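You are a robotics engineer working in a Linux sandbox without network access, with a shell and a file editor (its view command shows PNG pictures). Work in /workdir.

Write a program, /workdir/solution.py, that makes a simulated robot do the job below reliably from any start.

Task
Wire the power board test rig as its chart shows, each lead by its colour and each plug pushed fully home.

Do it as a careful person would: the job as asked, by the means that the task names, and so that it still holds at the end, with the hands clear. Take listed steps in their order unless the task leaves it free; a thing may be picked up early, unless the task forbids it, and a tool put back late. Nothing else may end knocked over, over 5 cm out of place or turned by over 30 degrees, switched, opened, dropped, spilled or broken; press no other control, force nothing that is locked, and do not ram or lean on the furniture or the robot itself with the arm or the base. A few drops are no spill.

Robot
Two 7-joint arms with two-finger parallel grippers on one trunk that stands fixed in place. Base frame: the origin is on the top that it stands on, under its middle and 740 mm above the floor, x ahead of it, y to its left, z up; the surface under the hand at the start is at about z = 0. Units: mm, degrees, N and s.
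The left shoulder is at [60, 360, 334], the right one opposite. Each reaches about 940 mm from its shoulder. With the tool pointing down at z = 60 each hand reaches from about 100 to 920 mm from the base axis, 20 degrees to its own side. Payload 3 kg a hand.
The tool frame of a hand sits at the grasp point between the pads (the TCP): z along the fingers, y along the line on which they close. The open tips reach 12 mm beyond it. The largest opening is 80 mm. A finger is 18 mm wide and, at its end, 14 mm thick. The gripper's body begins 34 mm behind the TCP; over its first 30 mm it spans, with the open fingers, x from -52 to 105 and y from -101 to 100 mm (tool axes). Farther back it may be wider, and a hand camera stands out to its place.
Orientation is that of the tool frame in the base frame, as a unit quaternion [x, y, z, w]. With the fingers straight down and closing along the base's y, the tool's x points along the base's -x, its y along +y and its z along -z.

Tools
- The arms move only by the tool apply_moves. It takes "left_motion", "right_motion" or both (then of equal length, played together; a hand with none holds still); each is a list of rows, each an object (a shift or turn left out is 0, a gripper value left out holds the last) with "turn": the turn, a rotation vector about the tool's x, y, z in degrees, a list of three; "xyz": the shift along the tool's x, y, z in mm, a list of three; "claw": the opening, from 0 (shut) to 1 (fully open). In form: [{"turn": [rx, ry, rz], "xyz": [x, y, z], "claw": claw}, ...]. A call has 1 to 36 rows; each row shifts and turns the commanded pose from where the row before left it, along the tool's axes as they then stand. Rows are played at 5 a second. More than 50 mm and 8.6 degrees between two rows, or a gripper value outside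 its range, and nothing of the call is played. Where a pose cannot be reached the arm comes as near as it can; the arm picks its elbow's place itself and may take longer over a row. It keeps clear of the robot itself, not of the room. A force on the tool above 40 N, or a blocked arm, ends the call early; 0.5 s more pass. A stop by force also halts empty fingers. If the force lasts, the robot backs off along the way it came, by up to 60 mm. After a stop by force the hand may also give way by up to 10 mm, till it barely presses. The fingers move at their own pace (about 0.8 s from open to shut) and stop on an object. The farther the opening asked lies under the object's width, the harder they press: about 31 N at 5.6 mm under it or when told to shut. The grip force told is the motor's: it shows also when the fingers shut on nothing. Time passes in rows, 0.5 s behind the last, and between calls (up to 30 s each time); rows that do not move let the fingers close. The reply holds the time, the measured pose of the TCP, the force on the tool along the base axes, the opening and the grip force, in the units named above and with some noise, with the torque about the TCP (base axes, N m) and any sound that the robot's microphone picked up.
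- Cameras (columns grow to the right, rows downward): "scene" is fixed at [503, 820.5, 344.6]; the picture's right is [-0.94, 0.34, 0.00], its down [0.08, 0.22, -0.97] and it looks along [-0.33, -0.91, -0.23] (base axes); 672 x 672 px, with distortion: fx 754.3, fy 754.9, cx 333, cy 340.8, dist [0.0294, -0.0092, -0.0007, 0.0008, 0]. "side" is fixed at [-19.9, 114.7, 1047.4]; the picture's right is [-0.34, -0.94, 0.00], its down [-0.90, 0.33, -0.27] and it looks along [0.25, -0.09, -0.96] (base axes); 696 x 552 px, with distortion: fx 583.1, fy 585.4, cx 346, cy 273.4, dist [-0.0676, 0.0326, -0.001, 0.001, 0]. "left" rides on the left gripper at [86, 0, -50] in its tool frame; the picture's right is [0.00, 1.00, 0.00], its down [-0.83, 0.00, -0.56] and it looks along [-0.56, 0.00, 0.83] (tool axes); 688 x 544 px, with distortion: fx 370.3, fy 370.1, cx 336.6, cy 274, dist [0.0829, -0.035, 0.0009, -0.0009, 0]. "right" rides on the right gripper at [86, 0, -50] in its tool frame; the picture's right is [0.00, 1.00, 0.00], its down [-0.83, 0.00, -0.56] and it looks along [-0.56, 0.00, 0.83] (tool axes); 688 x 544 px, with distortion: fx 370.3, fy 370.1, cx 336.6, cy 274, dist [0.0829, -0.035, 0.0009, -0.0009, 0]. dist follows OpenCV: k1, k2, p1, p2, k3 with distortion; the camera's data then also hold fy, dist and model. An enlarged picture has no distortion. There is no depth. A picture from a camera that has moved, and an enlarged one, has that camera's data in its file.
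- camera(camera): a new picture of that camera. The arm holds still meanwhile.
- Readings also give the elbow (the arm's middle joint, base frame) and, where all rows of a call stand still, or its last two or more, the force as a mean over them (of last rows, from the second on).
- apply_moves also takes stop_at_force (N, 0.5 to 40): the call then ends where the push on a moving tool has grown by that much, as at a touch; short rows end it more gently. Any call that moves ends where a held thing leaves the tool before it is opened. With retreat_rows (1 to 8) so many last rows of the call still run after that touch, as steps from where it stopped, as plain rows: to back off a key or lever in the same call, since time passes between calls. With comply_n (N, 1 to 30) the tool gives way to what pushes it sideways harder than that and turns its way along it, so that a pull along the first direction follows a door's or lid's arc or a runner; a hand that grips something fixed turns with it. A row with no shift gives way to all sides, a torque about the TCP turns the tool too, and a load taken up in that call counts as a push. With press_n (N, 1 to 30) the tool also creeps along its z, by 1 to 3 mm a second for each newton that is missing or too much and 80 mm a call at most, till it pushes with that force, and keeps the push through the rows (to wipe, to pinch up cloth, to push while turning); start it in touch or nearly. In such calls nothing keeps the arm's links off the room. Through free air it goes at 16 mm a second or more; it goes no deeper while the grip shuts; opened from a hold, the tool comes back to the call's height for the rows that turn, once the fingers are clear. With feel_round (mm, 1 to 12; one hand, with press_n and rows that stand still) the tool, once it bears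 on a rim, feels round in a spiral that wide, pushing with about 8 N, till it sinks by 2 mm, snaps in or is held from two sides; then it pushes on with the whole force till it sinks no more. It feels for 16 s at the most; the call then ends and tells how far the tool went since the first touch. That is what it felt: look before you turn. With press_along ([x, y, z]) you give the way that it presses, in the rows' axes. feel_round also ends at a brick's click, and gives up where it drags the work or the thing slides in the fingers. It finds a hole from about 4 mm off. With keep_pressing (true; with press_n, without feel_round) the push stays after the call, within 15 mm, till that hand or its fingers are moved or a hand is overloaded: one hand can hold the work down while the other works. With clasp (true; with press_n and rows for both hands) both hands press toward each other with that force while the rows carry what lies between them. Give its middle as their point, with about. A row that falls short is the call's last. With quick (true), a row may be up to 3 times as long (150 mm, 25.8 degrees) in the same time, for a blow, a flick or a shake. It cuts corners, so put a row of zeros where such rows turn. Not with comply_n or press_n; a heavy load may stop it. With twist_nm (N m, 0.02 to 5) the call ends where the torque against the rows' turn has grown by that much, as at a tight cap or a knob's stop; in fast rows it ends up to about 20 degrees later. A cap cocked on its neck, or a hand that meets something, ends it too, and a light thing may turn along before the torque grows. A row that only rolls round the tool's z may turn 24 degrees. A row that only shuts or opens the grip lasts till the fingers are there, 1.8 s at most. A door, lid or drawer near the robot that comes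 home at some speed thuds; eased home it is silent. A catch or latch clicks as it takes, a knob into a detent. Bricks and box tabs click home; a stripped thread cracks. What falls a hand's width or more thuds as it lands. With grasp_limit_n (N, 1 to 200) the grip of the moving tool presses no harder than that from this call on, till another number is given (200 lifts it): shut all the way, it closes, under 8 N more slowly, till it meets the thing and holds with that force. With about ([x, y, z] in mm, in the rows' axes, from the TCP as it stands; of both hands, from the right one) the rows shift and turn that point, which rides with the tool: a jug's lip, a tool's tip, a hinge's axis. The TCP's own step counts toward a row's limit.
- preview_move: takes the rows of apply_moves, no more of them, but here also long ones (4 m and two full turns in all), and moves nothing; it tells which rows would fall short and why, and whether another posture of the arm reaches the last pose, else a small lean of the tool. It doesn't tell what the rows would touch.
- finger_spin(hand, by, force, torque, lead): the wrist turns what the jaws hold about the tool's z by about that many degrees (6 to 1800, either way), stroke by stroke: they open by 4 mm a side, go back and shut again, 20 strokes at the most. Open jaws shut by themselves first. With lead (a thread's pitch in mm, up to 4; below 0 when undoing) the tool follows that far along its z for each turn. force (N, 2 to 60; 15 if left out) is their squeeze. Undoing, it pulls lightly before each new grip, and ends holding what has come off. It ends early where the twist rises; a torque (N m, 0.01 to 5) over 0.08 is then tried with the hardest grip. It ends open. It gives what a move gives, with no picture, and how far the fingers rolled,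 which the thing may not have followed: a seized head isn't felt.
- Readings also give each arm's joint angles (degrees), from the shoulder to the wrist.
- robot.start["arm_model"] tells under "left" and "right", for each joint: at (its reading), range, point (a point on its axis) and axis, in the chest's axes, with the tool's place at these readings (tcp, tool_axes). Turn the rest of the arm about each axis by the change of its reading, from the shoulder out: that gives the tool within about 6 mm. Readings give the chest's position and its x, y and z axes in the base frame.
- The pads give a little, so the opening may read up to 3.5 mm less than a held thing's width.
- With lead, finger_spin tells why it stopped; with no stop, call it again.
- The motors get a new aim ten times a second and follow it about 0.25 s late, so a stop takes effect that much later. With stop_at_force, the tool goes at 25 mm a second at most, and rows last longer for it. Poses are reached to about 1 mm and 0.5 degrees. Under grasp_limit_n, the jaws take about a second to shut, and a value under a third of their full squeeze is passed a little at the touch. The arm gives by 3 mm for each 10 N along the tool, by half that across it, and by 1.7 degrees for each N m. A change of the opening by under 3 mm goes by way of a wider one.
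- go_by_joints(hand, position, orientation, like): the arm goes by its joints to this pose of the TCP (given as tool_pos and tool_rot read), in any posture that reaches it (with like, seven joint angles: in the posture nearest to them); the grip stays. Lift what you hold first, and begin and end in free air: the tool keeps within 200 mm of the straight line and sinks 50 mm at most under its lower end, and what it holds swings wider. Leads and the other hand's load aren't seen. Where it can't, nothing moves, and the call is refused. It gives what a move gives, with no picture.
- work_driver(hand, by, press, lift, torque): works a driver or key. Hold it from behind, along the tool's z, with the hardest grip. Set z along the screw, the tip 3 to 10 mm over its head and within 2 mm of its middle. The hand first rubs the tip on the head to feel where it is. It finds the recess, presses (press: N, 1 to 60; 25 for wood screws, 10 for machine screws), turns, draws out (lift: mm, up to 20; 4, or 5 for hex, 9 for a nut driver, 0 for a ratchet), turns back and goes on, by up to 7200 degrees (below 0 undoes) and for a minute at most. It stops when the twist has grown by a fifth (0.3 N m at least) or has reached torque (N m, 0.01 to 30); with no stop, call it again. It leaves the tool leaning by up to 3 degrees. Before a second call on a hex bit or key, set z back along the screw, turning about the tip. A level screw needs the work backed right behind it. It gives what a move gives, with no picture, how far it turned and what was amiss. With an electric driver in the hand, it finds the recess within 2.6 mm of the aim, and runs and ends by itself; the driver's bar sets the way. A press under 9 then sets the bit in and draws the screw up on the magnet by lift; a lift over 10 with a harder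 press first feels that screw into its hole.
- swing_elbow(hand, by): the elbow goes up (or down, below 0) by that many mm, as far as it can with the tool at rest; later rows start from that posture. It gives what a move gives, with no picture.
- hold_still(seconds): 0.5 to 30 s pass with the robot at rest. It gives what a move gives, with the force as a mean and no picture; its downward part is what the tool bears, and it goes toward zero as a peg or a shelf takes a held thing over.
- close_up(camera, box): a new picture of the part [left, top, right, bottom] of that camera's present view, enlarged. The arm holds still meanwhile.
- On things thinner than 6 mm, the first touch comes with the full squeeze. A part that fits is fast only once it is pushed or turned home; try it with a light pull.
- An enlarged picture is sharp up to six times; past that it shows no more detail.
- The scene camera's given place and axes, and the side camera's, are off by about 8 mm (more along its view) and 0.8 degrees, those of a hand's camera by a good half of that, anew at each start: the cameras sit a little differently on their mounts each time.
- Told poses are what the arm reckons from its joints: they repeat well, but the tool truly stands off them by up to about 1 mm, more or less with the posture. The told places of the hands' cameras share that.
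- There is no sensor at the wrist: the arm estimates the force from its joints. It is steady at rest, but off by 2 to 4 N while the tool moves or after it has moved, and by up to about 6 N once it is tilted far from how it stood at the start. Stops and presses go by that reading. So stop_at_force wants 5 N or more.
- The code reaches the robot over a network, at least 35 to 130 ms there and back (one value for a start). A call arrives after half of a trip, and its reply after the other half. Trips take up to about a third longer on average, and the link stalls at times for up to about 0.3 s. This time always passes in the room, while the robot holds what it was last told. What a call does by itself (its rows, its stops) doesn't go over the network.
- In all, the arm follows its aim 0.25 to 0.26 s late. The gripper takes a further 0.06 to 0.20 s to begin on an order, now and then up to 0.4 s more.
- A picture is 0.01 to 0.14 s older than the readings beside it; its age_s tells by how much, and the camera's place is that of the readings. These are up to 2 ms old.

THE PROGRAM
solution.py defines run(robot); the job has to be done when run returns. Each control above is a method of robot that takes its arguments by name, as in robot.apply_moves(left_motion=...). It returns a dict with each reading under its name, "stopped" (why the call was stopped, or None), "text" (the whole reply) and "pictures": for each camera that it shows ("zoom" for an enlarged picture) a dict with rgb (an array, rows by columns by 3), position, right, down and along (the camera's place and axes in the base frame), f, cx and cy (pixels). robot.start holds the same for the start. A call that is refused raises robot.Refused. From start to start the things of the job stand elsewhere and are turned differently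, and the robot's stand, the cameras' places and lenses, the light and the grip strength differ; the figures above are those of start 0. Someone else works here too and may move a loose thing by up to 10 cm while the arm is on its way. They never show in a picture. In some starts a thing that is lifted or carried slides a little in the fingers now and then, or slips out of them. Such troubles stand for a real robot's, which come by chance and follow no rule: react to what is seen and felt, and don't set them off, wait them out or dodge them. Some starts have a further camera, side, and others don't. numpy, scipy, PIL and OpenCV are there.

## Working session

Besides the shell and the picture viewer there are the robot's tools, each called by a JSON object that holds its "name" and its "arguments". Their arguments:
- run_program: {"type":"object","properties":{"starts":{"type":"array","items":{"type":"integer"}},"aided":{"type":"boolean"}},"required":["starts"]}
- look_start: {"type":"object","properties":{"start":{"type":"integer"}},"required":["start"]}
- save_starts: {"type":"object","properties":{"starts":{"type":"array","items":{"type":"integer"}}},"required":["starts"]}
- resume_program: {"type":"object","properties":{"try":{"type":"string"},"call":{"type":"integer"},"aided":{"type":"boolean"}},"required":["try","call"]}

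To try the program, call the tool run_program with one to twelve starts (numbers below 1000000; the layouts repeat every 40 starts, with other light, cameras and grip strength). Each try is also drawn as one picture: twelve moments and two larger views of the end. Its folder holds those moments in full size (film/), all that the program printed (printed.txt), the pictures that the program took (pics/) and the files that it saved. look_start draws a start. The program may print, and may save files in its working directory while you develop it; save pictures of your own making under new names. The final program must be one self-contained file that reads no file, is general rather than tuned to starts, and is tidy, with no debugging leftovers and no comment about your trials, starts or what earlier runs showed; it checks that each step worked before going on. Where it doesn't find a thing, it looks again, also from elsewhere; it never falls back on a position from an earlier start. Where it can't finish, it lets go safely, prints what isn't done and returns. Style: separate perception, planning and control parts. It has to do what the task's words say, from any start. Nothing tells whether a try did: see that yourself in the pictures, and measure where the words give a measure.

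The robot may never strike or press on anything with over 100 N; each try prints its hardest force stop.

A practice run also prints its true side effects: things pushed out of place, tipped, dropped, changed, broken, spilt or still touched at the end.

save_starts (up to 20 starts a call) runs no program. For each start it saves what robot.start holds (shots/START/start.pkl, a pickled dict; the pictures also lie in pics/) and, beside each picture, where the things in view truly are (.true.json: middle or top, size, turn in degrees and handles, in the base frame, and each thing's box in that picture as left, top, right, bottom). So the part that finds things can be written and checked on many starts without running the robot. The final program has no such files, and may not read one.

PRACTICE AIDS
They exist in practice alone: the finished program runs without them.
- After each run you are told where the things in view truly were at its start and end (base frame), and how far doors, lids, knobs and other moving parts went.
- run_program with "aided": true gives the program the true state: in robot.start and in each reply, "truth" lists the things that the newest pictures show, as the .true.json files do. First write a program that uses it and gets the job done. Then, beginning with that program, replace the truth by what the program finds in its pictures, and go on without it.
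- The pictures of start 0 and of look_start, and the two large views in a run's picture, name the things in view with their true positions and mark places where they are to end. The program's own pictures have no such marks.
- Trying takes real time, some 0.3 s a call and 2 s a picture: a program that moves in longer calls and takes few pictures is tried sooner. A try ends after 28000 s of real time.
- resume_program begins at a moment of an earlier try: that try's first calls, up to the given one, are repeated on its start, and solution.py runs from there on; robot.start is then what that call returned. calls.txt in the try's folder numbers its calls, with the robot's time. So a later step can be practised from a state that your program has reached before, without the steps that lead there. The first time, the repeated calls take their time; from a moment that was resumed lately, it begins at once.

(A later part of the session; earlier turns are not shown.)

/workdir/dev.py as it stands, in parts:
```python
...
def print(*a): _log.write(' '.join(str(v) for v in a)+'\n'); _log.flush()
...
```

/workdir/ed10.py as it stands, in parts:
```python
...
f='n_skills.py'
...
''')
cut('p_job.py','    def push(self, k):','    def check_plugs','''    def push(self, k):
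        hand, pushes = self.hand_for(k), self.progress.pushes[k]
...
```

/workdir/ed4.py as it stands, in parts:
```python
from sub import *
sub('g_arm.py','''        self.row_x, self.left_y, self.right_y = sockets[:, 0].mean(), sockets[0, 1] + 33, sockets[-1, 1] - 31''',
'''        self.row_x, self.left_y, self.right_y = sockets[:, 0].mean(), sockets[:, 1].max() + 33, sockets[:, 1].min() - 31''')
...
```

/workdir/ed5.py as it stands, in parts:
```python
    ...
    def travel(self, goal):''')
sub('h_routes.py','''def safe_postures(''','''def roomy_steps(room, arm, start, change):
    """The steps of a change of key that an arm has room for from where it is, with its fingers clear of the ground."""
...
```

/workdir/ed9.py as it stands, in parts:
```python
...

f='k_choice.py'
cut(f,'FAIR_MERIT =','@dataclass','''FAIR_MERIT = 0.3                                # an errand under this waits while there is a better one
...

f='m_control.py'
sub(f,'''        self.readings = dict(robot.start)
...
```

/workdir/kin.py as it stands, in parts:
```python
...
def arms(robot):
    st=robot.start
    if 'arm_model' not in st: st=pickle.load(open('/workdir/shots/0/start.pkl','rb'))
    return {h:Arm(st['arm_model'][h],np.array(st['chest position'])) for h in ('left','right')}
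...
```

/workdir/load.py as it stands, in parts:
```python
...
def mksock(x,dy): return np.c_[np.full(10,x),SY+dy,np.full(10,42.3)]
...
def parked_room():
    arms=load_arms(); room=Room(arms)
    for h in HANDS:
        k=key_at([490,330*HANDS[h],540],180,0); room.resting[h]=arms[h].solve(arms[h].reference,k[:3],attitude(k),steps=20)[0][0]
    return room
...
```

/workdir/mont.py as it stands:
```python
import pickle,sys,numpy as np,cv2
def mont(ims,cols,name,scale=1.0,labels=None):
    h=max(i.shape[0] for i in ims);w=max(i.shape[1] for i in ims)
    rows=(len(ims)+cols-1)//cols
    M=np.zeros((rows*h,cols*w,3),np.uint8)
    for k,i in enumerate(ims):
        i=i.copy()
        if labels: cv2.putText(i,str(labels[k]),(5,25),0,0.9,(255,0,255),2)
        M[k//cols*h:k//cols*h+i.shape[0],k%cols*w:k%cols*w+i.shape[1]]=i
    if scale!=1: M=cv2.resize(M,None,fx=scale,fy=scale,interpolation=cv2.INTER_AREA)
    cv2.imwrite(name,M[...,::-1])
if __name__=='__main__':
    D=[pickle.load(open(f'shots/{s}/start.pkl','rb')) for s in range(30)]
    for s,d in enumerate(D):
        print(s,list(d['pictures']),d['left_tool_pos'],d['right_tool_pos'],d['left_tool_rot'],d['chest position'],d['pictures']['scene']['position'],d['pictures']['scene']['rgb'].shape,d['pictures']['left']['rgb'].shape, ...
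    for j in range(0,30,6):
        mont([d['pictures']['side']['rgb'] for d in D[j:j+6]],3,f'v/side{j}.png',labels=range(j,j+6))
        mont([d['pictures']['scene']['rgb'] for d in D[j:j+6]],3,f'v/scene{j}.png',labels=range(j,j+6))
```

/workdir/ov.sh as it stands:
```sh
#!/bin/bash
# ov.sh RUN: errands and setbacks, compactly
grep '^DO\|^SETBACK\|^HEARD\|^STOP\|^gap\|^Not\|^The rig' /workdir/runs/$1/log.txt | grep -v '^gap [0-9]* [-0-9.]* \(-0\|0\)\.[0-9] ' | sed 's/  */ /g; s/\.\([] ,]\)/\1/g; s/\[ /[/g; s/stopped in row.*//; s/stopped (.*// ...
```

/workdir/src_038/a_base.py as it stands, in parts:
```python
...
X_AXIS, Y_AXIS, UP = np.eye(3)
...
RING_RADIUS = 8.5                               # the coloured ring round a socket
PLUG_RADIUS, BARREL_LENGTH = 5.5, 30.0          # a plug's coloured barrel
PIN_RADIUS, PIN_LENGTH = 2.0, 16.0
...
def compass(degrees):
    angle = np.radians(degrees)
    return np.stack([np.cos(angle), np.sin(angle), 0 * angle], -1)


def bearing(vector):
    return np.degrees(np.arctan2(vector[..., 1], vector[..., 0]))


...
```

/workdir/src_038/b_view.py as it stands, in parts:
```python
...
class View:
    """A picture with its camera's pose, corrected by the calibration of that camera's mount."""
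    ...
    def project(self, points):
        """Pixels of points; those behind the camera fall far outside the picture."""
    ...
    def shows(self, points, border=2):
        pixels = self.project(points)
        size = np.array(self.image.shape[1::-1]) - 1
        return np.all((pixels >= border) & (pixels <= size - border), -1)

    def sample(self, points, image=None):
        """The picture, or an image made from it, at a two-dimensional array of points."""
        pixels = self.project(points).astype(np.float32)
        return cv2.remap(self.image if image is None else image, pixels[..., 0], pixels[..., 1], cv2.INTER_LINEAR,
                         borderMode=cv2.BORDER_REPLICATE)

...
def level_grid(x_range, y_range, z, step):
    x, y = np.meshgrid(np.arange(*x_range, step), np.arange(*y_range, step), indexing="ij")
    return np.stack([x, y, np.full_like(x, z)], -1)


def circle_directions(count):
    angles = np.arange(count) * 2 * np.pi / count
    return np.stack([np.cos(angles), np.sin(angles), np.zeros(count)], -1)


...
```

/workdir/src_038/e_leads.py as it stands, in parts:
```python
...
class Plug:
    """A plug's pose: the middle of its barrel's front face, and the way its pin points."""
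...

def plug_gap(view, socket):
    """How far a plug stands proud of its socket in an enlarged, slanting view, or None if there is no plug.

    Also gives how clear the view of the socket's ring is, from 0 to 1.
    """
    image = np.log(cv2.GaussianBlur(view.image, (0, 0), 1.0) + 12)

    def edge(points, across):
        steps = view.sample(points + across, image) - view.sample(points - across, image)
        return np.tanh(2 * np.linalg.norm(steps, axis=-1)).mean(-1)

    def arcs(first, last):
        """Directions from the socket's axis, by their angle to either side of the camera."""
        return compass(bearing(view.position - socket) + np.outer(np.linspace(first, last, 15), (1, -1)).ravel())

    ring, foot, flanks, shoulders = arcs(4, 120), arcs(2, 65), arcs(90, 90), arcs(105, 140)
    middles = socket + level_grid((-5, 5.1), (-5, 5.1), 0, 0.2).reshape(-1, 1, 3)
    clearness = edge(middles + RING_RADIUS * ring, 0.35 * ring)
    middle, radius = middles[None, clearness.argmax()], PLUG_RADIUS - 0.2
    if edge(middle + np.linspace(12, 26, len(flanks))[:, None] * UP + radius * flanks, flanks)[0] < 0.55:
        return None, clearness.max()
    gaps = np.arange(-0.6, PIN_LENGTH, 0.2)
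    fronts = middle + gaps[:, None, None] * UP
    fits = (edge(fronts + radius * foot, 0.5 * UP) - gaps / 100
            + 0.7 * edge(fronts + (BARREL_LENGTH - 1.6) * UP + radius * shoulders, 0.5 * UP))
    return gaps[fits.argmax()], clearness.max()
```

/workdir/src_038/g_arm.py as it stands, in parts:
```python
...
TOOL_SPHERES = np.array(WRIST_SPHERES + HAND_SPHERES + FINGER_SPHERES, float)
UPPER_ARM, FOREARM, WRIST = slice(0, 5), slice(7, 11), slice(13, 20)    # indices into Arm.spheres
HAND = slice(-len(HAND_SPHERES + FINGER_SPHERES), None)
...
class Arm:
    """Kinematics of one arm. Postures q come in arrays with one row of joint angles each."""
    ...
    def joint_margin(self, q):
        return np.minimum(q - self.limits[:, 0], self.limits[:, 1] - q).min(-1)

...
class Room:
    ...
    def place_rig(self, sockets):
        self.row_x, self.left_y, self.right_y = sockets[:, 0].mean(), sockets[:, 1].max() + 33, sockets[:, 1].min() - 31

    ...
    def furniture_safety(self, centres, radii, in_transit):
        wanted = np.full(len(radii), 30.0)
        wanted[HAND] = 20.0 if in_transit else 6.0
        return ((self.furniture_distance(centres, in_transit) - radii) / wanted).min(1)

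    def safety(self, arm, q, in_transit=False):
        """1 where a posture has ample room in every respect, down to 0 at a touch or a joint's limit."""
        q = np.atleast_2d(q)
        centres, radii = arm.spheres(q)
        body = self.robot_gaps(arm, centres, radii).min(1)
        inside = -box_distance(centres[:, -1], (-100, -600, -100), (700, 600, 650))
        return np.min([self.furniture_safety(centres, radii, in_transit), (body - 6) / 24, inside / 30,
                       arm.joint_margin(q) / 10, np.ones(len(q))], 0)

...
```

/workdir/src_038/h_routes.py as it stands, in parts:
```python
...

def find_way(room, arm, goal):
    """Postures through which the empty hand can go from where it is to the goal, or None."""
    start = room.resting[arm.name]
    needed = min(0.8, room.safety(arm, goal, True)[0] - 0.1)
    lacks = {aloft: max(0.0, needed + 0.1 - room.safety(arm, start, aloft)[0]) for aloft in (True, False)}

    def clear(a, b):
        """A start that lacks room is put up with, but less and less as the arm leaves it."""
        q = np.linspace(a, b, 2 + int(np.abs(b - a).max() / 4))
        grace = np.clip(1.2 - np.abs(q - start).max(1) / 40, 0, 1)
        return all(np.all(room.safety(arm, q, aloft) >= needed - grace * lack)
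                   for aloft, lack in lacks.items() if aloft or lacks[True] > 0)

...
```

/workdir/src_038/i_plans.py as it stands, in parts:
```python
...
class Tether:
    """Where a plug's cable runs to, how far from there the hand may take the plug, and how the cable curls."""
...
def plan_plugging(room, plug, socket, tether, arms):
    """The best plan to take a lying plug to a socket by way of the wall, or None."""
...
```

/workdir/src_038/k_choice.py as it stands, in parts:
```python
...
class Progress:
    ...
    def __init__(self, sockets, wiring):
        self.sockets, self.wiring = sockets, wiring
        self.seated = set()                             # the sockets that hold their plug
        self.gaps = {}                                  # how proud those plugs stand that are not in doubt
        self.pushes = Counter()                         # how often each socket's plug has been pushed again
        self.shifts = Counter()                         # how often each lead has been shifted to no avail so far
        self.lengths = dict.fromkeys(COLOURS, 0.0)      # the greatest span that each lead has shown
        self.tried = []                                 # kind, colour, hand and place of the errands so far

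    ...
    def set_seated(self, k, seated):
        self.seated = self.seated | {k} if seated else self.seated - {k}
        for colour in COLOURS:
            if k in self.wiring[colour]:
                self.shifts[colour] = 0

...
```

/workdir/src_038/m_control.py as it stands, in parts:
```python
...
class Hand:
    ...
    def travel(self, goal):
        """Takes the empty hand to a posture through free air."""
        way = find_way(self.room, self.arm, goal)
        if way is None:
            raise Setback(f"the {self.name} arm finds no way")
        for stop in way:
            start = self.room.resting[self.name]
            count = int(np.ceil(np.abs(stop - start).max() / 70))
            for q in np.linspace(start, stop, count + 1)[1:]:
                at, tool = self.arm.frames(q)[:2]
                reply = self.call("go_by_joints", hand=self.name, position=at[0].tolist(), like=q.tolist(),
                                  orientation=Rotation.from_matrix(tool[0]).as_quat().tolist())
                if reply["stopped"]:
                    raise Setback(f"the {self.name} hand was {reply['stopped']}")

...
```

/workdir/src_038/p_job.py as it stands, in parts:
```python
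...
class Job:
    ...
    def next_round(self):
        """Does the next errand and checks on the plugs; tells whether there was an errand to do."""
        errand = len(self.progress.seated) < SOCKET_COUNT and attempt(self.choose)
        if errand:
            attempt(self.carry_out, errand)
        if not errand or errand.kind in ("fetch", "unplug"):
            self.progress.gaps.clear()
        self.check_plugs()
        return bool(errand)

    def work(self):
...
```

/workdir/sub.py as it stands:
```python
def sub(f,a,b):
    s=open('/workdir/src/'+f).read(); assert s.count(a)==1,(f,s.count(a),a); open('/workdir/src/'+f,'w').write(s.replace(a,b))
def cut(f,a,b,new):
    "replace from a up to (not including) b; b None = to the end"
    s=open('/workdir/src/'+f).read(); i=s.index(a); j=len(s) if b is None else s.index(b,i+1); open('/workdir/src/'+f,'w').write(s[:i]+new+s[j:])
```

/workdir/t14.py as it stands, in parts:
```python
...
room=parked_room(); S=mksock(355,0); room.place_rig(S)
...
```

```bash
cd /workdir && cat t12.py t13.py cl.py cv.py load.py sub.py; grep -n "def collar_shows" -A22 src_035/e_leads.py; ls runs | tail -30
```

```text
from cl import *
import os
if not os.path.exists('v/cases.pkl'):
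    C=[(d,n,vars(v),s,z,c) for d,n,v,s,z,c in cases('runs/02[34]_*')]
    for c in C: c[2]['image']=c[2]['image'].astype(np.uint8)
    pickle.dump(C,open('v/cases.pkl','wb'))
def all_cases():
    for d,n,vs,s,z,c in pickle.load(open('v/cases.pkl','rb')):
        v=View.__new__(View); vars(v).update(vs); v.image=v.image.astype(np.float32); yield d,n,v,s,z,c
def edge(view,img,points,across):
    step=np.linalg.norm(view.sample(points+across,img)-view.sample(points-across,img),axis=-1)
    return np.tanh(step/0.35).mean(-1)
def measure(view,socket):
    img=np.log(cv2.GaussianBlur(view.image,(0,0),1.0)+12)
    near=bearing(view.position-socket)
    rim=compass(near+np.linspace(-120,120,40))
    shifts=level_grid((-4,4.1),(-4,4.1),0,0.2).reshape(-1,3)
    sc=edge(view,img,socket+shifts[:,None]+RING_RADIUS*rim,0.35*rim)
    mid=socket+shifts[sc.argmax()]
    dz=np.arange(-2,7,0.2)[:,None,None]*UP
    foot=edge(view,img,mid+dz+5.3*compass(near+np.linspace(-65,65,20)),0.5*UP)
    top=edge(view,img,mid+dz+26*UP+5.3*compass(near+np.r_[np.linspace(105,140,10),-np.linspace(105,140,10)]),0.5*UP)
    return mid,sc.max(),foot,top
if __name__=='__main__':
    rows={}
    for d,n,v,s,z,c in all_cases():
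        mid,q,foot,top=measure(v,s)
        rows.setdefault(z,[]).append((foot,top,q,mid-s))
    x=np.arange(-2,7,0.2); M=np.full((520,1440,3),255,np.uint8); rng=np.random.default_rng(0)
    for k,z in enumerate([49,50,51,52]):
        for j in (0,1):
            for g in range(-2,7): cv2.line(M,(k*360+(g+2)*38,j*260),(k*360+(g+2)*38,j*260+250),(0,0,0) if g==0 else (210,210,210))
            for r in rows[z]: cv2.polylines(M,[np.c_[k*360+(x+2)*38,j*260+250-r[j]*245].astype(np.int32)],False,rng.integers(0,200,3).tolist(),1,cv2.LINE_AA)
        print(z,min(r[2] for r in rows[z]),np.abs([r[3] for r in rows[z]]).max(0))
    cv2.imwrite('v/a.png',M)
from t12 import *
R={}
for d,n,v,s,z,c in all_cases():
    g,q=plug_gap(v,s); R.setdefault(z,[]).append(None if g is None else round(g,1))
    if q<0.85: print(d,n,z,c,g,q)
for z in R: print(z,sorted(Counter(R[z]).items(),key=lambda x:x[0] or 0))
from load import *
import re
from mont import mont
def cases(pat):
    for d in sorted(glob.glob(pat)):
        for n in sorted(int(re.findall(r'c(\d+)\.pkl',f)[0]) for f in glob.glob(f'{d}/c*.pkl')):
            vs,s=pickle.load(open(f'{d}/c{n}.pkl','rb')); v=View.__new__(View); vars(v).update(vs)
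            T=pickle.load(open(f'{d}/p{n-1}.pkl','rb')).get('truth',[])
            T=[t for t in T if 'banana' in t['name'] and np.linalg.norm(np.array(t['centre'])[:2]-s[:2])<6]
            yield d[5:],n,v,s,(T[0]['centre'][2] if T else None),(T[0]['name'].split()[0] if T else None)
if __name__=='__main__':
    C=list(cases('runs/02[34]_*')); print(len(C),Counter(c[4] for c in C))
    sel=[c for c in C if c[4] and c[4]>=51]
    sel+= [c for c in C if c[4]==49 and c[0]=='024_start1'][:5]+[c for c in C if c[4]==50][:18-len(sel)-5]
    ims=[]
    for d,n,v,s,z,c in sel:
        u=v.project(s+10*UP).astype(int); ims.append(np.pad(v.image,((200,200),(200,200),(0,0)))[u[1]+50:u[1]+350,u[0]+90:u[0]+310].astype(np.uint8)[::-1,::-1].copy())
    mont(ims,6,'v/a.png',labels=[f'{c[0][9:]} {c[1]} z{c[4]}' for c in sel])
"cv.py RUN n n ...: the plain picture and the close-up of some inspections"
from load import *
from mont import mont
d=sys.argv[1]; A=[];B=[]
for n in map(int,sys.argv[2:]):
    vs,s=pickle.load(open(f'runs/{d}/c{n}.pkl','rb')); A.append(cv2.resize(vs['image'].astype(np.uint8)[::-1,::-1],(430,340)))
    p=list(pickle.load(open(f'runs/{d}/p{n-1}.pkl','rb'))['pictures'].values())[0]['rgb'][::-1,::-1]; B.append(p[90:430,129:559].copy())
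mont(B+A,len(A),'v/a.png',labels=sys.argv[2:]*2)
import glob,pickle,time,sys
for f in sorted(glob.glob('/workdir/src/[a-z]_*.py')): exec(compile(open(f).read(),f,'exec'))
np.set_printoptions(precision=2, suppress=True, linewidth=190)
def load_arms(s=0):
    st=pickle.load(open(f'/workdir/shots/{s}/start.pkl','rb'))
    return {h:Arm(h,st) for h in HANDS}
SY=np.array([232.3,188.2,110,65.8,-5.3,-43.4,-81.4,-119.5,-190.5,-234.6])
def mksock(x,dy): return np.c_[np.full(10,x),SY+dy,np.full(10,42.3)]
def why(room,arm,q,in_transit=False):
    q=np.atleast_2d(q); c,r=arm.spheres(q); wanted=np.full(len(r),30.0); wanted[HAND]=20 if in_transit else 6
    nm=['up']*5+['elb']*2+['fore']*6+['wr']*7+['body']*27+['box']*4+['cam']*2+['fing']*8
    T={}
    f=((room.furniture_distance(c,in_transit)-r)/wanted)[0]; T['furn:'+nm[f.argmin()]]=f.min()
    g=((trunk_distance(c)-r)[0]-6)/24; T['trunk:'+nm[g.argmin()]]=g.min()
    for o in room.arms.values():
        g=((o.base_distance(c)-r)[0]-6)/24
        if o is arm: g[:FOREARM.start]=9
        T[('own' if o is arm else 'other')+'base:'+nm[g.argmin()]]=g.min()
        if o is not arm:
            oc,orr=o.spheres(room.resting[o.name]); g=(sphere_gaps(c,r,oc[0],orr)[0]-16)/24; T['otherarm:'+nm[g.argmin()]]=g.min()
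    T['self']=(room.robot_gaps(arm,c,r).min()-6)/24+1e-6
    m=np.minimum(q-arm.limits[:,0],arm.limits[:,1]-q)[0]/10; T['j%d'%(m.argmin()+1)]=m.min()
    k=min(T,key=T.get); return '%s %.2f'%(k,T[k])
def why_key(room,arm,key,in_transit=False):
    q=arm.postures(key[:3],attitude(key))
    if not len(q): return 'noIK'
    return why(room,arm,q[room.safety(arm,q,in_transit).argmax()],in_transit)
def parked_room():
    arms=load_arms(); room=Room(arms)
    for h in HANDS:
        k=key_at([490,330*HANDS[h],540],180,0); room.resting[h]=arms[h].solve(arms[h].reference,k[:3],attitude(k),steps=20)[0][0]
    return room
def walk(room,arm,q,route):
    q=np.atleast_2d(q)
    for n,(a,b) in enumerate(zip(route[:-1],route[1:])):
        for key in trace([a,b],35,9):
            q,e=arm.solve(q,key[:3],attitude(key),steps=3)
            if room.safety(arm,q)[0]<SAFE or e[0]>1.6: return f'leg {n}/{len(route)-1} key {key.round()} q {q[0].round()} {why(room,arm,q)} e {e[0]:.1f}'
    return 'ok'
def sub(f,a,b):
    s=open('/workdir/src/'+f).read(); assert s.count(a)==1,(f,s.count(a),a); open('/workdir/src/'+f,'w').write(s.replace(a,b))
def cut(f,a,b,new):
    "replace from a up to (not including) b; b None = to the end"
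    s=open('/workdir/src/'+f).read(); i=s.index(a); j=len(s) if b is None else s.index(b,i+1); open('/workdir/src/'+f,'w').write(s[:i]+new+s[j:])
209:def collar_shows(view, socket):
210-    """Whether a slanting view shows a socket's bright metal collar, which a plug that is home covers."""
211-    rim = socket + np.linspace(2.0, 3.6, 5)[:, None, None] * circle_directions(48)
212-    paleness = view.sample(rim).min(-1).max(0)
213-    return np.sum(paleness > 0.45 * np.percentile(view.image.max(-1), 90)) >= 10
024_start2
024_start20
024_start27
024_start4
024_start5
025_start20
026_start10
027_start11
028_start2
029_start4
030_start11
031_start11
032_start2
033_start11
034_start10
035_start20
036_start10
037_start10
038_start1
038_start10
038_start13
038_start14
038_start16
038_start17
038_start18
038_start19
038_start20
038_start21
038_start4
038_start5
```

```bash
cd /workdir && cat > t17.py <<'E'
from cl import *
import os
def build():
    C=[]
    for d in sorted(glob.glob('runs/02[3-9]_*')+glob.glob('runs/03*')):
        ns=sorted(int(re.findall(r'c(\d+)\.pkl',f)[0]) for f in glob.glob(f'{d}/c*.pkl'))
        sts=glob.glob(f'{d}/state*.pkl')
        if not ns or not sts: continue
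        try: st=pickle.load(open(sts[0],'rb'))
        except Exception as e: print(d,e); continue
        for n in ns:
            vs,s=pickle.load(open(f'{d}/c{n}.pkl','rb')); v=View.__new__(View); vars(v).update(vs)
            try: T=pickle.load(open(f'{d}/p{n-1}.pkl','rb')).get('truth',[])
            except Exception: continue
            if not T: continue
            S=min((h['sockets'] for h in st['_hands'].values()),key=lambda S:np.linalg.norm(S-s,axis=1).min())
            items=[]
            for k,sk in enumerate(S):
                if not v.shows(sk+np.array([[0,12,0],[0,-12,0],[12,0,0],[-12,0,0],[0,0,34]]),4).all(): continue
                t=[t for t in T if 'banana' in t['name'] and np.linalg.norm(np.array(t['centre'])[:2]-sk[:2])<6]
                items.append((sk,t[0]['centre'][2] if t else None,np.linalg.norm(sk-s)<1,k))
            vs['image']=vs['image'].astype(np.uint8)
            C.append((d[5:],n,vs,items))
    pickle.dump(C,open('v/cases2.pkl','wb'))
def cases2():
    for d,n,vs,items in pickle.load(open('v/cases2.pkl','rb')):
        v=View.__new__(View); vars(v).update(vs); v.image=v.image.astype(np.float32)
        for s,z,main,k in items: yield d,n,v,s,z,main,k
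if __name__=='__main__':
    build(); print(Counter((z is None,main) for d,n,v,s,z,main,k in cases2()))
E
python3 t17.py
```

```text
Counter({(False, np.True_): 471, (False, np.False_): 418, (True, np.False_): 92, (True, np.True_): 22})
```

```bash
cd /workdir && cat > t18.py <<'E'
from t17 import *
def feats(view,socket):
    image = np.log(cv2.GaussianBlur(view.image, (0, 0), 1.0) + 12)
    def edge(points, across):
        steps = view.sample(points + across, image) - view.sample(points - across, image)
        return np.tanh(2 * np.linalg.norm(steps, axis=-1)).mean(-1)
    def arcs(first, last):
        return compass(bearing(view.position - socket) + np.outer(np.linspace(first, last, 15), (1, -1)).ravel())
    ring, foot, flanks, shoulders = arcs(4, 120), arcs(2, 65), arcs(90, 90), arcs(105, 140)
    middles = socket + level_grid((-5, 5.1), (-5, 5.1), 0, 0.2).reshape(-1, 1, 3)
    clearness = edge(middles + RING_RADIUS * ring, 0.35 * ring)
    middle, radius = middles[None, clearness.argmax()], PLUG_RADIUS - 0.2
    fl=edge(middle + np.linspace(12, 26, len(flanks))[:, None] * UP + radius * flanks, flanks)[0]
    m=middle[0,0]
    d=circle_directions(24)
    pale=view.image.min(-1)
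    P=view.sample(m+np.arange(0,6,0.5)[:,None,None]*d,pale)
    collar=P[4:9].max(0); hole=P[:3].mean()
    white=np.percentile(view.image.max(-1),90)
    return m,clearness.max(),fl,np.percentile(collar,25)/white,np.percentile(collar,75)/white,hole/white
if __name__=='__main__':
    R=[(d,n,k,z,main,*feats(v,s)) for d,n,v,s,z,main,k in cases2()]
    pickle.dump(R,open('v/f.pkl','wb'))
    E=[r for r in R if r[3] is None]; P=[r for r in R if r[3] is not None]
    for nm,X in(('empty',E),('plug',P)):
        A=np.array([r[6:] for r in X]); print(nm,len(X)); print(np.percentile(A,[0,1,5,25,50,75,95,99,100],axis=0))
E
python3 t18.py
cat > t19.py <<'E'
from t18 import *
R=pickle.load(open('v/f.pkl','rb')); C=list(cases2())
def tile(i):
    d,n,v,s,z,main,k=C[i]; u=v.project(R[i][5]+8*UP).astype(int)
    return np.pad(v.image,((200,200),(200,200),(0,0)))[u[1]+110:u[1]+290,u[0]+130:u[0]+270].astype(np.uint8)[::-1,::-1].copy()
E=sorted([i for i,r in enumerate(R) if r[3] is None],key=lambda i:R[i][8]-R[i][10])
P=sorted([i for i,r in enumerate(R) if r[3] is not None],key=lambda i:R[i][7])
P2=sorted([i for i,r in enumerate(R) if r[3] is not None],key=lambda i:-R[i][8]+R[i][10])
sel=E[:10]+E[10::11][:10]+P[:10]+P2[:10]
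mont([tile(i) for i in sel],10,'v/a.png',labels=['%.2f %.2f %.2f'%(R[i][7],R[i][8],R[i][10]) for i in sel])
E
python3 t19.py
```

```text
empty 114
[[0.42 0.05 0.16 0.21 0.08]
 [0.7  0.06 0.23 0.33 0.15]
 [0.77 0.08 0.56 0.63 0.16]
 [0.93 0.15 0.65 0.68 0.17]
 [0.97 0.27 0.68 0.74 0.19]
 [0.99 0.3  0.85 0.92 0.24]
 [1.   0.39 1.1  1.17 0.3 ]
 [1.   0.54 1.12 1.2  0.33]
 [1.   0.96 1.13 1.22 0.34]]
plug 889
[[0.6  0.52 0.   0.01 0.  ]
 [0.67 0.62 0.   0.01 0.  ]
 [0.79 0.75 0.01 0.02 0.  ]
 [0.93 0.89 0.06 0.12 0.08]
 [0.97 0.96 0.11 0.17 0.12]
 [0.99 0.99 0.17 0.23 0.19]
 [1.   1.   0.25 0.3  0.25]
 [1.   1.   0.26 0.34 0.27]
 [1.   1.   0.34 0.41 0.37]]
```

View /workdir/v/a.png

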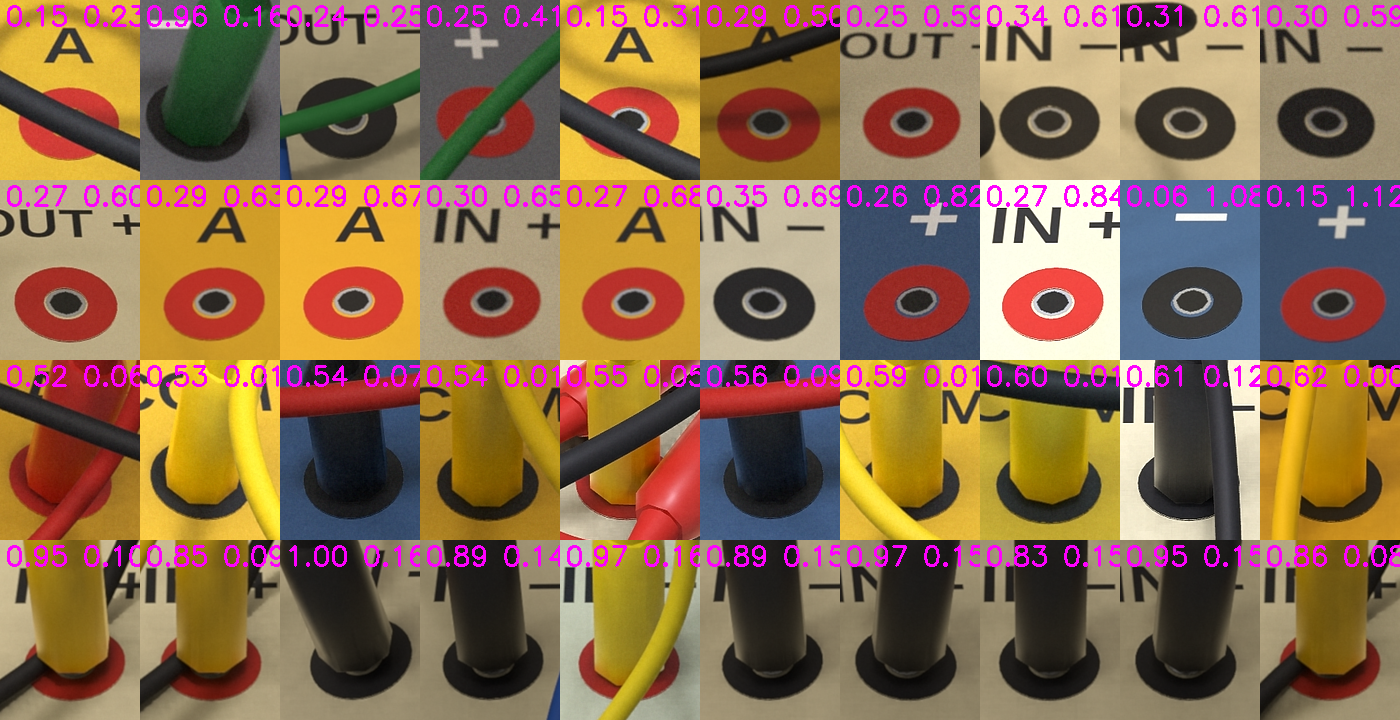

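```bash
cd /workdir && cat > /tmp/x.py <<'E'
import pickle,numpy as np
R=pickle.load(open('v/f.pkl','rb'))
for j in (8,9):
  e=np.sort([r[7]-r[j] for r in R if r[3] is None]); p=np.sort([r[7]-r[j] for r in R if r[3] is not None])
  print(e[-8:].round(2),p[:8].round(2))
E
python3 /tmp/x.py; cat t14.py t15.py t16.py sv.py
```

```text
[-0.2  -0.16 -0.16 -0.13 -0.09 -0.07 -0.01  0.79] [0.39 0.39 0.41 0.43 0.45 0.45 0.46 0.46]
[-0.3  -0.29 -0.29 -0.26 -0.15 -0.14 -0.1   0.75] [0.31 0.32 0.33 0.36 0.38 0.39 0.4  0.4 ]
from sv import *
from multiprocessing import Pool
room=parked_room(); S=mksock(355,0); room.place_rig(S)
def f(ka):
    k,a=ka; s=''
    for N in (-90,-30,30,90,130,170,210,250):
        sg=np.sign(S[a,1]-S[k,1]); h=sg*180-sg*N
        mid=np.array([230,(S[a,1]+S[k,1])/2,5.5]); p=Plug(mid-15*compass(h),-compass(h))
        T=Tether(S[a]+40*UP,300,bearing(S[a]-mid)-h)
        pl=plan_plugging(room,p,S[k],T,list(room.arms.values()))
        s+='  %4d:%-7s'%(N,pl and '%s %.2f'%(pl.hand[0],pl.merit))
    return f'{k} {a} {s}'
import os; print(os.cpu_count())
with Pool(4) as P: print('\n'.join(P.map(f,[(9,7),(7,9),(8,6),(6,8),(1,5),(5,1),(0,2),(2,0),(3,4),(4,3)])))
from sv import *
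from multiprocessing import Pool
J=[]
for d in sorted(glob.glob('runs/02[34]_*')):
    n=None
    for l in open(d+'/log.txt'):
        if l.startswith('CHECKPOINT'): n=int(l.split()[1])
        if l.startswith('DO') and l.split()[3] in('drag','rake'): J.append((d[5:],n,l.split()[2]))
def f(j):
    d,n,c=j
    if d=='024_start4' and n>1000: return None
    ch,_=chooser(d,n)
    if c not in ch.loose or not ch.all_in_view(c): return None
    E=[ch.ease(c,p) for p in ch.loose[c]]
    if max(E)<0.5 or ch.plugging(c): return None
    return f"{d} {n} {c} free {ch.progress.free(c)} "+' '.join('(%d,%d,h%d ease %.2f)'%(*p.front[:2],bearing(-p.direction),e) for p,e in zip(ch.loose[c],E))
print(len(J))
with Pool(2) as P: print('\n'.join(filter(None,P.map(f,J))))
from sv import *
for d,n in (('038_start13',31),('038_start5',34)):
    S=pk(f'runs/{d}/state{n}.pkl'); room=parked_room(); vars(room).update(S['_room']); arm=room.arms['right']
    print(d,room.row_x,room.left_y,room.right_y,room.resting)
    k=key_at([490,-330,540],180,0); P,s=safe_postures(room,arm,k); print(P[:3].round(),s[:3])
    for q in np.linspace(room.resting['right'],P[0],6): print(q.round(),why(room,arm,q,True))
"offline: redo the choice made after a checkpoint:  sv.py RUN CHECKPOINT [v]"
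from load import *
import re
def pk(f): return pickle.load(open(f,'rb'))
def dev_errand(e):
    return e and f"{e.kind} {e.plan.hand} m {e.merit:.2f}/{e.plan.merit:.2f} plug {e.plug.front[:2].round()} s {e.socket} at {e.plan.approach[-1].round()} to {e.plan.onward[-1].round()}"
def checkpoints(d): return [int(l.split()[1]) for l in open(f'runs/{d}/log.txt') if l.startswith('CHECKPOINT')]
def chooser(d,n):
    S=pk(f'runs/{d}/state{n}.pkl'); room=parked_room(); vars(room).update({k:v for k,v in S['_room'].items() if k!='resting'})
    pr=Progress(None,None); vars(pr).update(S['progress']); cams=[]; on=False
    for l in open(f'runs/{d}/log.txt'):
        if l.startswith('CHECKPOINT'): on=int(l.split()[1])==n
        if l.startswith('DO'): on=False
        m=re.match(r'  #(\d+) camera (left|right)',l)
        if m and on: cams.append((int(m[1]),m[2]))
    V=[View(pk(f'runs/{d}/p{k}.pkl')['pictures'][h],S['_hands'][h]['mount']) for k,h in cams]
    grid=level_grid((-70,room.front_x-2),(-470,450),PLUG_RADIUS,MAP_STEP)
    sights=[Sight(v,grid,room.solid_distance) for v in V]
    return Chooser(room,pr,Survey(sights)),sights
def topview(sights):
    g=level_grid((0,440),(-430,430),PLUG_RADIUS,MAP_STEP)
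    w=[s.view.shows(g)*~s.view.behind_fingers(g)/np.linalg.norm(g-s.view.position,axis=-1)+1e-9/np.linalg.norm(g-s.view.position,axis=-1) for s in sights]
    return np.choose(np.argmax(w,0)[...,None],[s.view.sample(g) for s in sights]).astype(np.uint8)[::-1,::-1]
if __name__=='__main__':
    from mont import mont
    d=sys.argv[1]; ims=[]; C=checkpoints(d); names=[]
    for n in map(int,sys.argv[2:]):
        n=max(c for c in C if c<=n); ch,sights=chooser(d,n); ims.append(topview(sights)); names.append(n)
        c=max(ch.loose,key=ch.urgency)
        print(n,c,*['(%d,%d,%d comfort %.2f hind %.2f)'%(*p.front[:2],bearing(p.direction),comfort(ch.room,p),ch.survey.hindrance(c,p.point(GRASP_BACK),bearing(p.direction))) for p in ch.loose[c]],'tether %.0f'%ch.progress.tether(c).reach)
        print('    P',dev_errand(ch.plugging(c))); print('    N',dev_errand(ch.next_errand()))
    mont(ims,2,'v/a.png',labels=names)
```

```bash
cd /workdir && cat > /tmp/p.py <<'E'
from sub import *
cut('e_leads.py','def plug_gap(',None,'''def collar_brightness(view, middle):
    """How bright the metal collar round a socket's hole shows, as a share of white. A plug hides it."""
    rim = middle + np.arange(2.0, 4.1, 0.5)[:, None, None] * circle_directions(24)
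    return np.percentile(view.sample(rim).min(-1).max(0), 25) / np.percentile(view.image.max(-1), 90)


def plug_gap(view, socket):
    """How far a plug stands proud of its socket in an enlarged, slanting view, or None if there is no plug.

    Also gives how clearly the view shows this, from 0 to 1.
    """
    image = np.log(cv2.GaussianBlur(view.image, (0, 0), 1.0) + 12)

    def edge(points, across):
        steps = view.sample(points + across, image) - view.sample(points - across, image)
        return np.tanh(2 * np.linalg.norm(steps, axis=-1)).mean(-1)

    def arcs(first, last):
        """Directions from the socket's axis, by their angle to either side of the camera."""
        return compass(bearing(view.position - socket) + np.outer(np.linspace(first, last, 15), (1, -1)).ravel())

    ring, foot, flanks, shoulders = arcs(4, 120), arcs(2, 65), arcs(90, 90), arcs(105, 140)
    middles = socket + level_grid((-5, 5.1), (-5, 5.1), 0, 0.2).reshape(-1, 1, 3)
    ring_edges = edge(middles + RING_RADIUS * ring, 0.35 * ring)
    middle, radius = middles[None, ring_edges.argmax()], PLUG_RADIUS - 0.2
    barrel = edge(middle + np.linspace(12, 26, len(flanks))[:, None] * UP + radius * flanks, flanks)[0]
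    presence = barrel - collar_brightness(view, middle) - 0.2
    clearness = min(ring_edges.max(), 0.7 + abs(presence))
    if presence < 0:
        return None, clearness
    gaps = np.arange(-0.6, PIN_LENGTH, 0.2)
    fronts = middle + gaps[:, None, None] * UP
    fits = (edge(fronts + radius * foot, 0.5 * UP) - gaps / 100
            + 0.7 * edge(fronts + (BARREL_LENGTH - 1.6) * UP + radius * shoulders, 0.5 * UP))
    return gaps[fits.argmax()], clearness
''')
sub('g_arm.py','''        return np.min([self.furniture_safety(centres, radii, in_transit), (body - 6) / 24, inside / 30,
                       arm.joint_margin(q) / 10, np.ones(len(q))], 0)''','''        furniture = self.furniture_safety(centres[:, SHOULDER.stop:], radii[SHOULDER.stop:], in_transit)
        return np.min([furniture, (body - 6) / 24, inside / 30, arm.joint_margin(q) / 10, np.ones(len(q))], 0)''')
sub('g_arm.py','''UPPER_ARM, FOREARM, WRIST = slice(0, 5), slice(7, 11), slice(13, 20)    # indices into Arm.spheres''','''SHOULDER, UPPER_ARM, FOREARM, WRIST = slice(0, 2), slice(0, 5), slice(7, 11), slice(13, 20)     # of Arm.spheres''')
sub('h_routes.py','''def find_way(room, arm, goal):
    """Postures through which the empty hand can go from where it is to the goal, or None."""
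    start = room.resting[arm.name]
    needed = min(0.8, room.safety(arm, goal, True)[0] - 0.1)''','''def find_way(room, arm, goal, wanted):
    """Postures through which the empty hand can go to the goal with the wanted safety, or None."""
    start = room.resting[arm.name]
    needed = min(wanted, room.safety(arm, goal, True)[0] - 0.1)''')
sub('m_control.py','''        way = find_way(self.room, self.arm, goal)
''','''        way = find_way(self.room, self.arm, goal, 0.8) or find_way(self.room, self.arm, goal, 0.5)
''')
sub('k_choice.py','''        self.gaps = {}       ''','''        self.used = set()                               # the sockets that have ever held it
        self.gaps = {}       ''')
sub('k_choice.py','''        self.seated = self.seated | {k} if seated else self.seated - {k}
''','''        self.seated = self.seated | {k} if seated else self.seated - {k}
        self.used |= self.seated
''')
sub('p_job.py','''        if not errand or errand.kind in ("fetch", "unplug"):
            self.progress.gaps.clear()
''','''        if not errand or errand.kind in ("fetch", "unplug"):
            self.progress.gaps.clear()
            for k in self.progress.used:
                self.set_seated(k, True)
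''')
E
python3 /tmp/p.py && cat > t20.py <<'E'
from t17 import *
R={}
for d,n,v,s,z,main,k in cases2():
    g,q=plug_gap(v,s); R.setdefault(z,[]).append(None if g is None else round(g))
    if (g is None)!=(z is None): print(d,n,z,k,g,q)
for z in R: print(z,sorted(Counter(R[z]).items(),key=lambda x:x[0] or 0))
E
python3 t20.py; python3 t16.py | tail -8; time python3 t14.py
```

```text
038_start5 326 None 9 -0.6 0.94519484
50.0 [(-1, 43), (0, 72), (1, 30)]
None [(-1, 1), (None, 113)]
49.0 [(-1, 126), (0, 590), (1, 5), (2, 2)]
51.0 [(1, 2), (2, 1)]
52.0 [(2, 8), (3, 9), (4, 1)]
 [-34. -26.  29. 110.  12.  92.  -7.]
 [-36. -26.  30. 110.  13.  93.  -8.]] [1. 1. 1.]
[-34. -26.  29. 110.  12.  92.  -8.] furn:up 1.11
[-35. -26.  29. 110.  12.  92.  -8.] furn:up 1.11
[-35. -26.  29. 110.  12.  92.  -8.] furn:up 1.11
[-35. -26.  29. 110.  12.  92.  -8.] furn:up 1.11
[-35. -26.  29. 110.  12.  92.  -8.] furn:up 1.11
[-35. -26.  29. 110.  12.  92.  -7.] furn:up 1.11
2
9 7    -90:None      -30:l 0.53     30:l 0.76     90:l 0.76    130:l 0.76    170:l 0.76    210:l 0.76    250:l 0.76 
7 9    -90:l 0.24    -30:l 0.53     30:l 0.76     90:None      130:None      170:None      210:None      250:None   
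8 6    -90:r -0.09   -30:l 0.53     30:l 0.76     90:l 0.76    130:l 0.76    170:l 0.76    210:l 0.76    250:l 0.76 
6 8    -90:l 0.23    -30:l 0.53     30:l 0.76     90:r 0.46    130:None      170:r 0.21    210:r 0.15    250:r 0.17 
1 5    -90:l 0.30    -30:l 0.60     30:r 0.73     90:r 0.73    130:r 0.73    170:r 0.74    210:r 0.74    250:r 0.74 
5 1    -90:r 0.30    -30:l 0.60     30:l 0.73     90:l 0.73    130:l 0.73    170:l 0.74    210:l 0.74    250:l 0.74 
0 2    -90:None      -30:r 0.54     30:r 0.75     90:r 0.76    130:r 0.76    170:r 0.76    210:r 0.76    250:r 0.76 
2 0    -90:r 0.24    -30:r 0.54     30:r 0.75     90:None      130:None      170:None      210:l 0.55    250:l 0.55 
3 4    -90:l 0.20    -30:l 0.49     30:l 0.76     90:r 0.76    130:r 0.77    170:r 0.77    210:r 0.77    250:r 0.77 
4 3    -90:r 0.20    -30:l 0.49     30:l 0.76     90:l 0.76    130:l 0.77    170:l 0.77    210:l 0.77    250:l 0.77 
real	0m44.360s
user	1m6.885s
sys	0m10.540s
```

```bash
cd /workdir && cat > t21.py <<'E'
from sv import *
from multiprocessing import Pool
room=parked_room(); S=mksock(355,0); room.place_rig(S); L=[room.arms['left']]
def one(x,y,N,sk,anchor):
    h=180-N; mid=np.array([x,y,5.5]); p=Plug(mid-15*compass(h),-compass(h))
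    T=Tether(anchor+40*UP,900,bearing(anchor-mid)-h)
    pl=plan_plugging(room,p,sk,T,L); return '%4.0f'%(pl.merit*100) if pl else '   -'
def f(a):
    N,x=a; return f'N {N:4d} x {x} '+''.join(one(x,y,N,S[5],S[0]) for y in range(-100,301,40))
def g(x):
    room.place_rig(mksock(x,0))
    return f'socket x {x} '+''.join(one(200,-20,90,np.array([x,y,42.3]),np.array([x,330,42.3])) for y in range(-100,301,40))
with Pool(2) as P:
    print('y            '+''.join('%4d'%y for y in range(-100,301,40)))
    print('\n'.join(P.map(f,[(N,x) for N in (-60,-40,0,45,90,135,180,225) for x in (170,220,270)])))
    print('\n'.join(P.map(g,[305,330,360])))
E
time python3 t21.py
```

```text
y            -100 -60 -20  20  60 100 140 180 220 260 300
N  -60 x 170    -   -   -   -  -4   -   -   -   -   -   -
N  -60 x 220   41   -  57  54  50  41   -   -   -   -   -
N  -60 x 270   64  65  64  61  57  39  24   -   -   -   -
N  -40 x 170    -   -   -   -   -   -   -   -   -   -   -
N  -40 x 220   69  69  67  64  60  37   -   -   -   -   -
N  -40 x 270   74  75  74  70  66  61  34   -   -   -   -
N    0 x 170   73   -   -   -   -  29   -   -   -   -   -
N    0 x 220   75  76  76  75  74  72  26   -   -   -   -
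N    0 x 270   76  78  78  76  74  72  52  41   -   -   -
N   45 x 170    -   -   -   -   -   -   -   -   -   -   -
N   45 x 220   76  76  76  75  74  52  40   -   -   -   -
N   45 x 270   77  78  78  76  74  72  49  47   -   -   -
N   90 x 170   74   -   -   -   -  52   -   -   -   -   -
N   90 x 220   76  77  76  75  74  72  37   -   -   -   -
N   90 x 270   77  78  77  76  74  72  47  43   -   -   -
N  135 x 170    -   -  40  73  71  43   -   -   -   -   -
N  135 x 220   76  77  77  75  74  68   -   -   -   -   -
N  135 x 270   76  78  77  76  74  72  61   -   -   -   -
N  180 x 170   74  75  74  74  73  61   -   -   -   -   -
N  180 x 220   76  77  77  76  74  72  56   -   -   -   -
N  180 x 270   76  77  77  76  74  72  70  36  28   -   -
N  225 x 170   74  74  74  51   -   -  35   -   -   -   -
N  225 x 220   76  77  77  76  74  72  71  23   -   -   -
N  225 x 270   76  77  77  76  74  73  71  36  34   -   -
socket x 305    -   -   -   -   -   -   -   -   -   -   -
socket x 330    -   -   -   -   -   -   -   -   -   -   -
socket x 360    -   -   -   -   -   -   -   -   -   -   -
real	0m40.735s
user	1m5.401s
sys	0m5.468s
```

```bash
cd /workdir && python3 - <<'E'
s=open('t21.py').read()
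s=s.replace("one(200,-20,90,","one(x-100,-100,90,").replace("    print('\\n'.join(P.map(f,[(N,x) for N in (-60,-40,0,45,90,135,180,225) for x in (170,220,270)])))\n","")
s=s.replace("[305,330,360]","[305,318,330,360]")
open('t22.py','w').write(s)
E
time python3 t22.py; grep -h "^CHECKPOINT" runs/038_start4/log.txt | tail -3; ./ov.sh 038_start4 130 | tail -42
```

```text
y            -100 -60 -20  20  60 100 140 180 220 260 300
socket x 305   78  77  76  74  72  70   -   -   -   -   -
socket x 318   78  77  76  74  72  70  32   -   -   -   -
socket x 330   78  77  76  74  72  70  47   -  -1   -   -
socket x 360   78  77  76  74  72  70  68  37   -   -   -
CHECKPOINT 1164 [1, 3, 4, 5, 6, 7, 8, 9] t 2666.0 cpu 117
CHECKPOINT 1205 [1, 2, 3, 4, 5, 6, 7, 8, 9] t 2769.1 cpu 120
CHECKPOINT 1223 [1, 2, 3, 4, 5, 6, 7, 8, 9] t 2813.0 cpu 123
356 green plug left 0.89 [219 31] s 9 at [219 10 15 -90 -10] to [239 -285 72 180 -20]
398 yellow drag left 0.69 [106 -144] at [109 -128 14 -100 -15] to [161 -146 20 -100 -15]
422 yellow plug right 0.68 [155 160] s 3 at [155 138 13 -90 0] to [238 16 71 -180 -10]
458 yellow plug left 0.90 [177 -175] s 4 at [185 -154 13 70 0] to [238 -55 71 180 -10]
511 red drag right 0.33 [45 107] at [47 96 14 100 15] to [192 96 20 100 15]
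535 red drag left 0.56 [91 -182] at [121 -126 12 60 0] to [225 -164 18 60 0]
554 red plug right 0.32 [195 84] s 2 at [203 61 15 -70 10] to [240 60 79 -180 -10]
590 red rake left 0.89 [187 -134] at [210 -120 13 180 0] to [189 -120 13 180 0]
608 red drag left 0.52 [164 -137] at [190 -66 14 25 -15] to [241 -85 20 25 -15]
628 red drag left 0.52 [175 -142] at [208 -70 12 240 0] to [192 -96 18 240 0]
651 red drag left 0.61 [162 -152] at [185 -111 12 70 0] to [200 -85 18 70 0]
670 red rake left 0.96 [176 -145] at [204 -132 13 180 0] to [180 -132 13 180 0]
  ! 682 rake the left hand was 
689 red drag left 0.70 [150 -140] at [173 -100 14 70 -15] to [196 -120 20 70 -15]
707 red rake left 0.78 [172 -159] at [204 -147 13 180 0] to [179 -147 13 180 0]
740 red drag left 0.16 [147 -143] at [156 -132 12 -130 0] to [184 -142 18 -130 0]
763 red drag left 0.32 [176 -157] at [208 -89 14 240 15] to [203 -119 20 240 15]
STOP 775 
  ! 775 drag>take_hold>make_sure_of_hold the fingers stand 14.6 mm apart, which is not what they should hold
801 red drag left 0.19 [176 -157] at [199 -115 14 70 -15] to [204 -86 20 70 -15]
834 red drag left 0.11 [184 -140] at [186 -126 12 -100 0] to [163 -107 18 -100 0]
874 red drag left 0.13 [151 -129] at [168 -83 14 80 -15] to [191 -102 20 80 -15]
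908 red drag left -0.03 [175 -148] at [194 -87 14 250 15] to [139 -87 20 250 15]
  ! 920 drag the left hand was 
948 red unplug left -0.10 [309 60] s 2 at [309 60 71 180 -6] to [179 -180 50 180 -6]
HEARD 953 pop
gap 962 138.0 2.2 0.94 [52.0]
gap 965 60.0 None 0.88 []
gap 978 -94.0 3.0 1.00 [52.0]
gap 984 -132.0 1.2 0.71 [50.0]
1041 red drag left 0.52 [207 -197] at [218 -105 14 160 15] to [246 -95 20 160 15]
1058 red drag left 0.58 [209 -190] at [236 -92 14 150 15] to [231 -63 20 150 15]
1075 red drag left 0.66 [210 -178] at [205 -192 12 250 0] to [178 -144 18 250 0]
1100 red plug left 0.57 [192 -136] s 2 at [179 -152 15 -130 -10] to [240 60 72 180 -20]
  ! 1120 plug_in>carry the left hand fell short of its aim
1131 red drag left 0.82 [131 -11] at [185 -44 12 330 0] to [199 -123 18 330 0]
1152 red drag left 0.65 [195 -159] at [231 -130 14 150 15] to [236 -100 20 150 15]
1170 red plug left 0.59 [189 -153] s 2 at [172 -167 13 -140 0] to [238 60 71 180 -10]
1210 red drag left 0.71 [172 -130] at [248 -75 14 200 15] to [225 -56 20 200 15]
1228 red drag left 0.77 [170 -95] at [234 -68 12 200 0] to [179 -163 18 200 0]
  ! 1239 drag the left hand was 
Not done: the red plug of socket 1 from the left is not in.
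real	0m16.167s
user	0m22.853s
sys	0m3.344s
```

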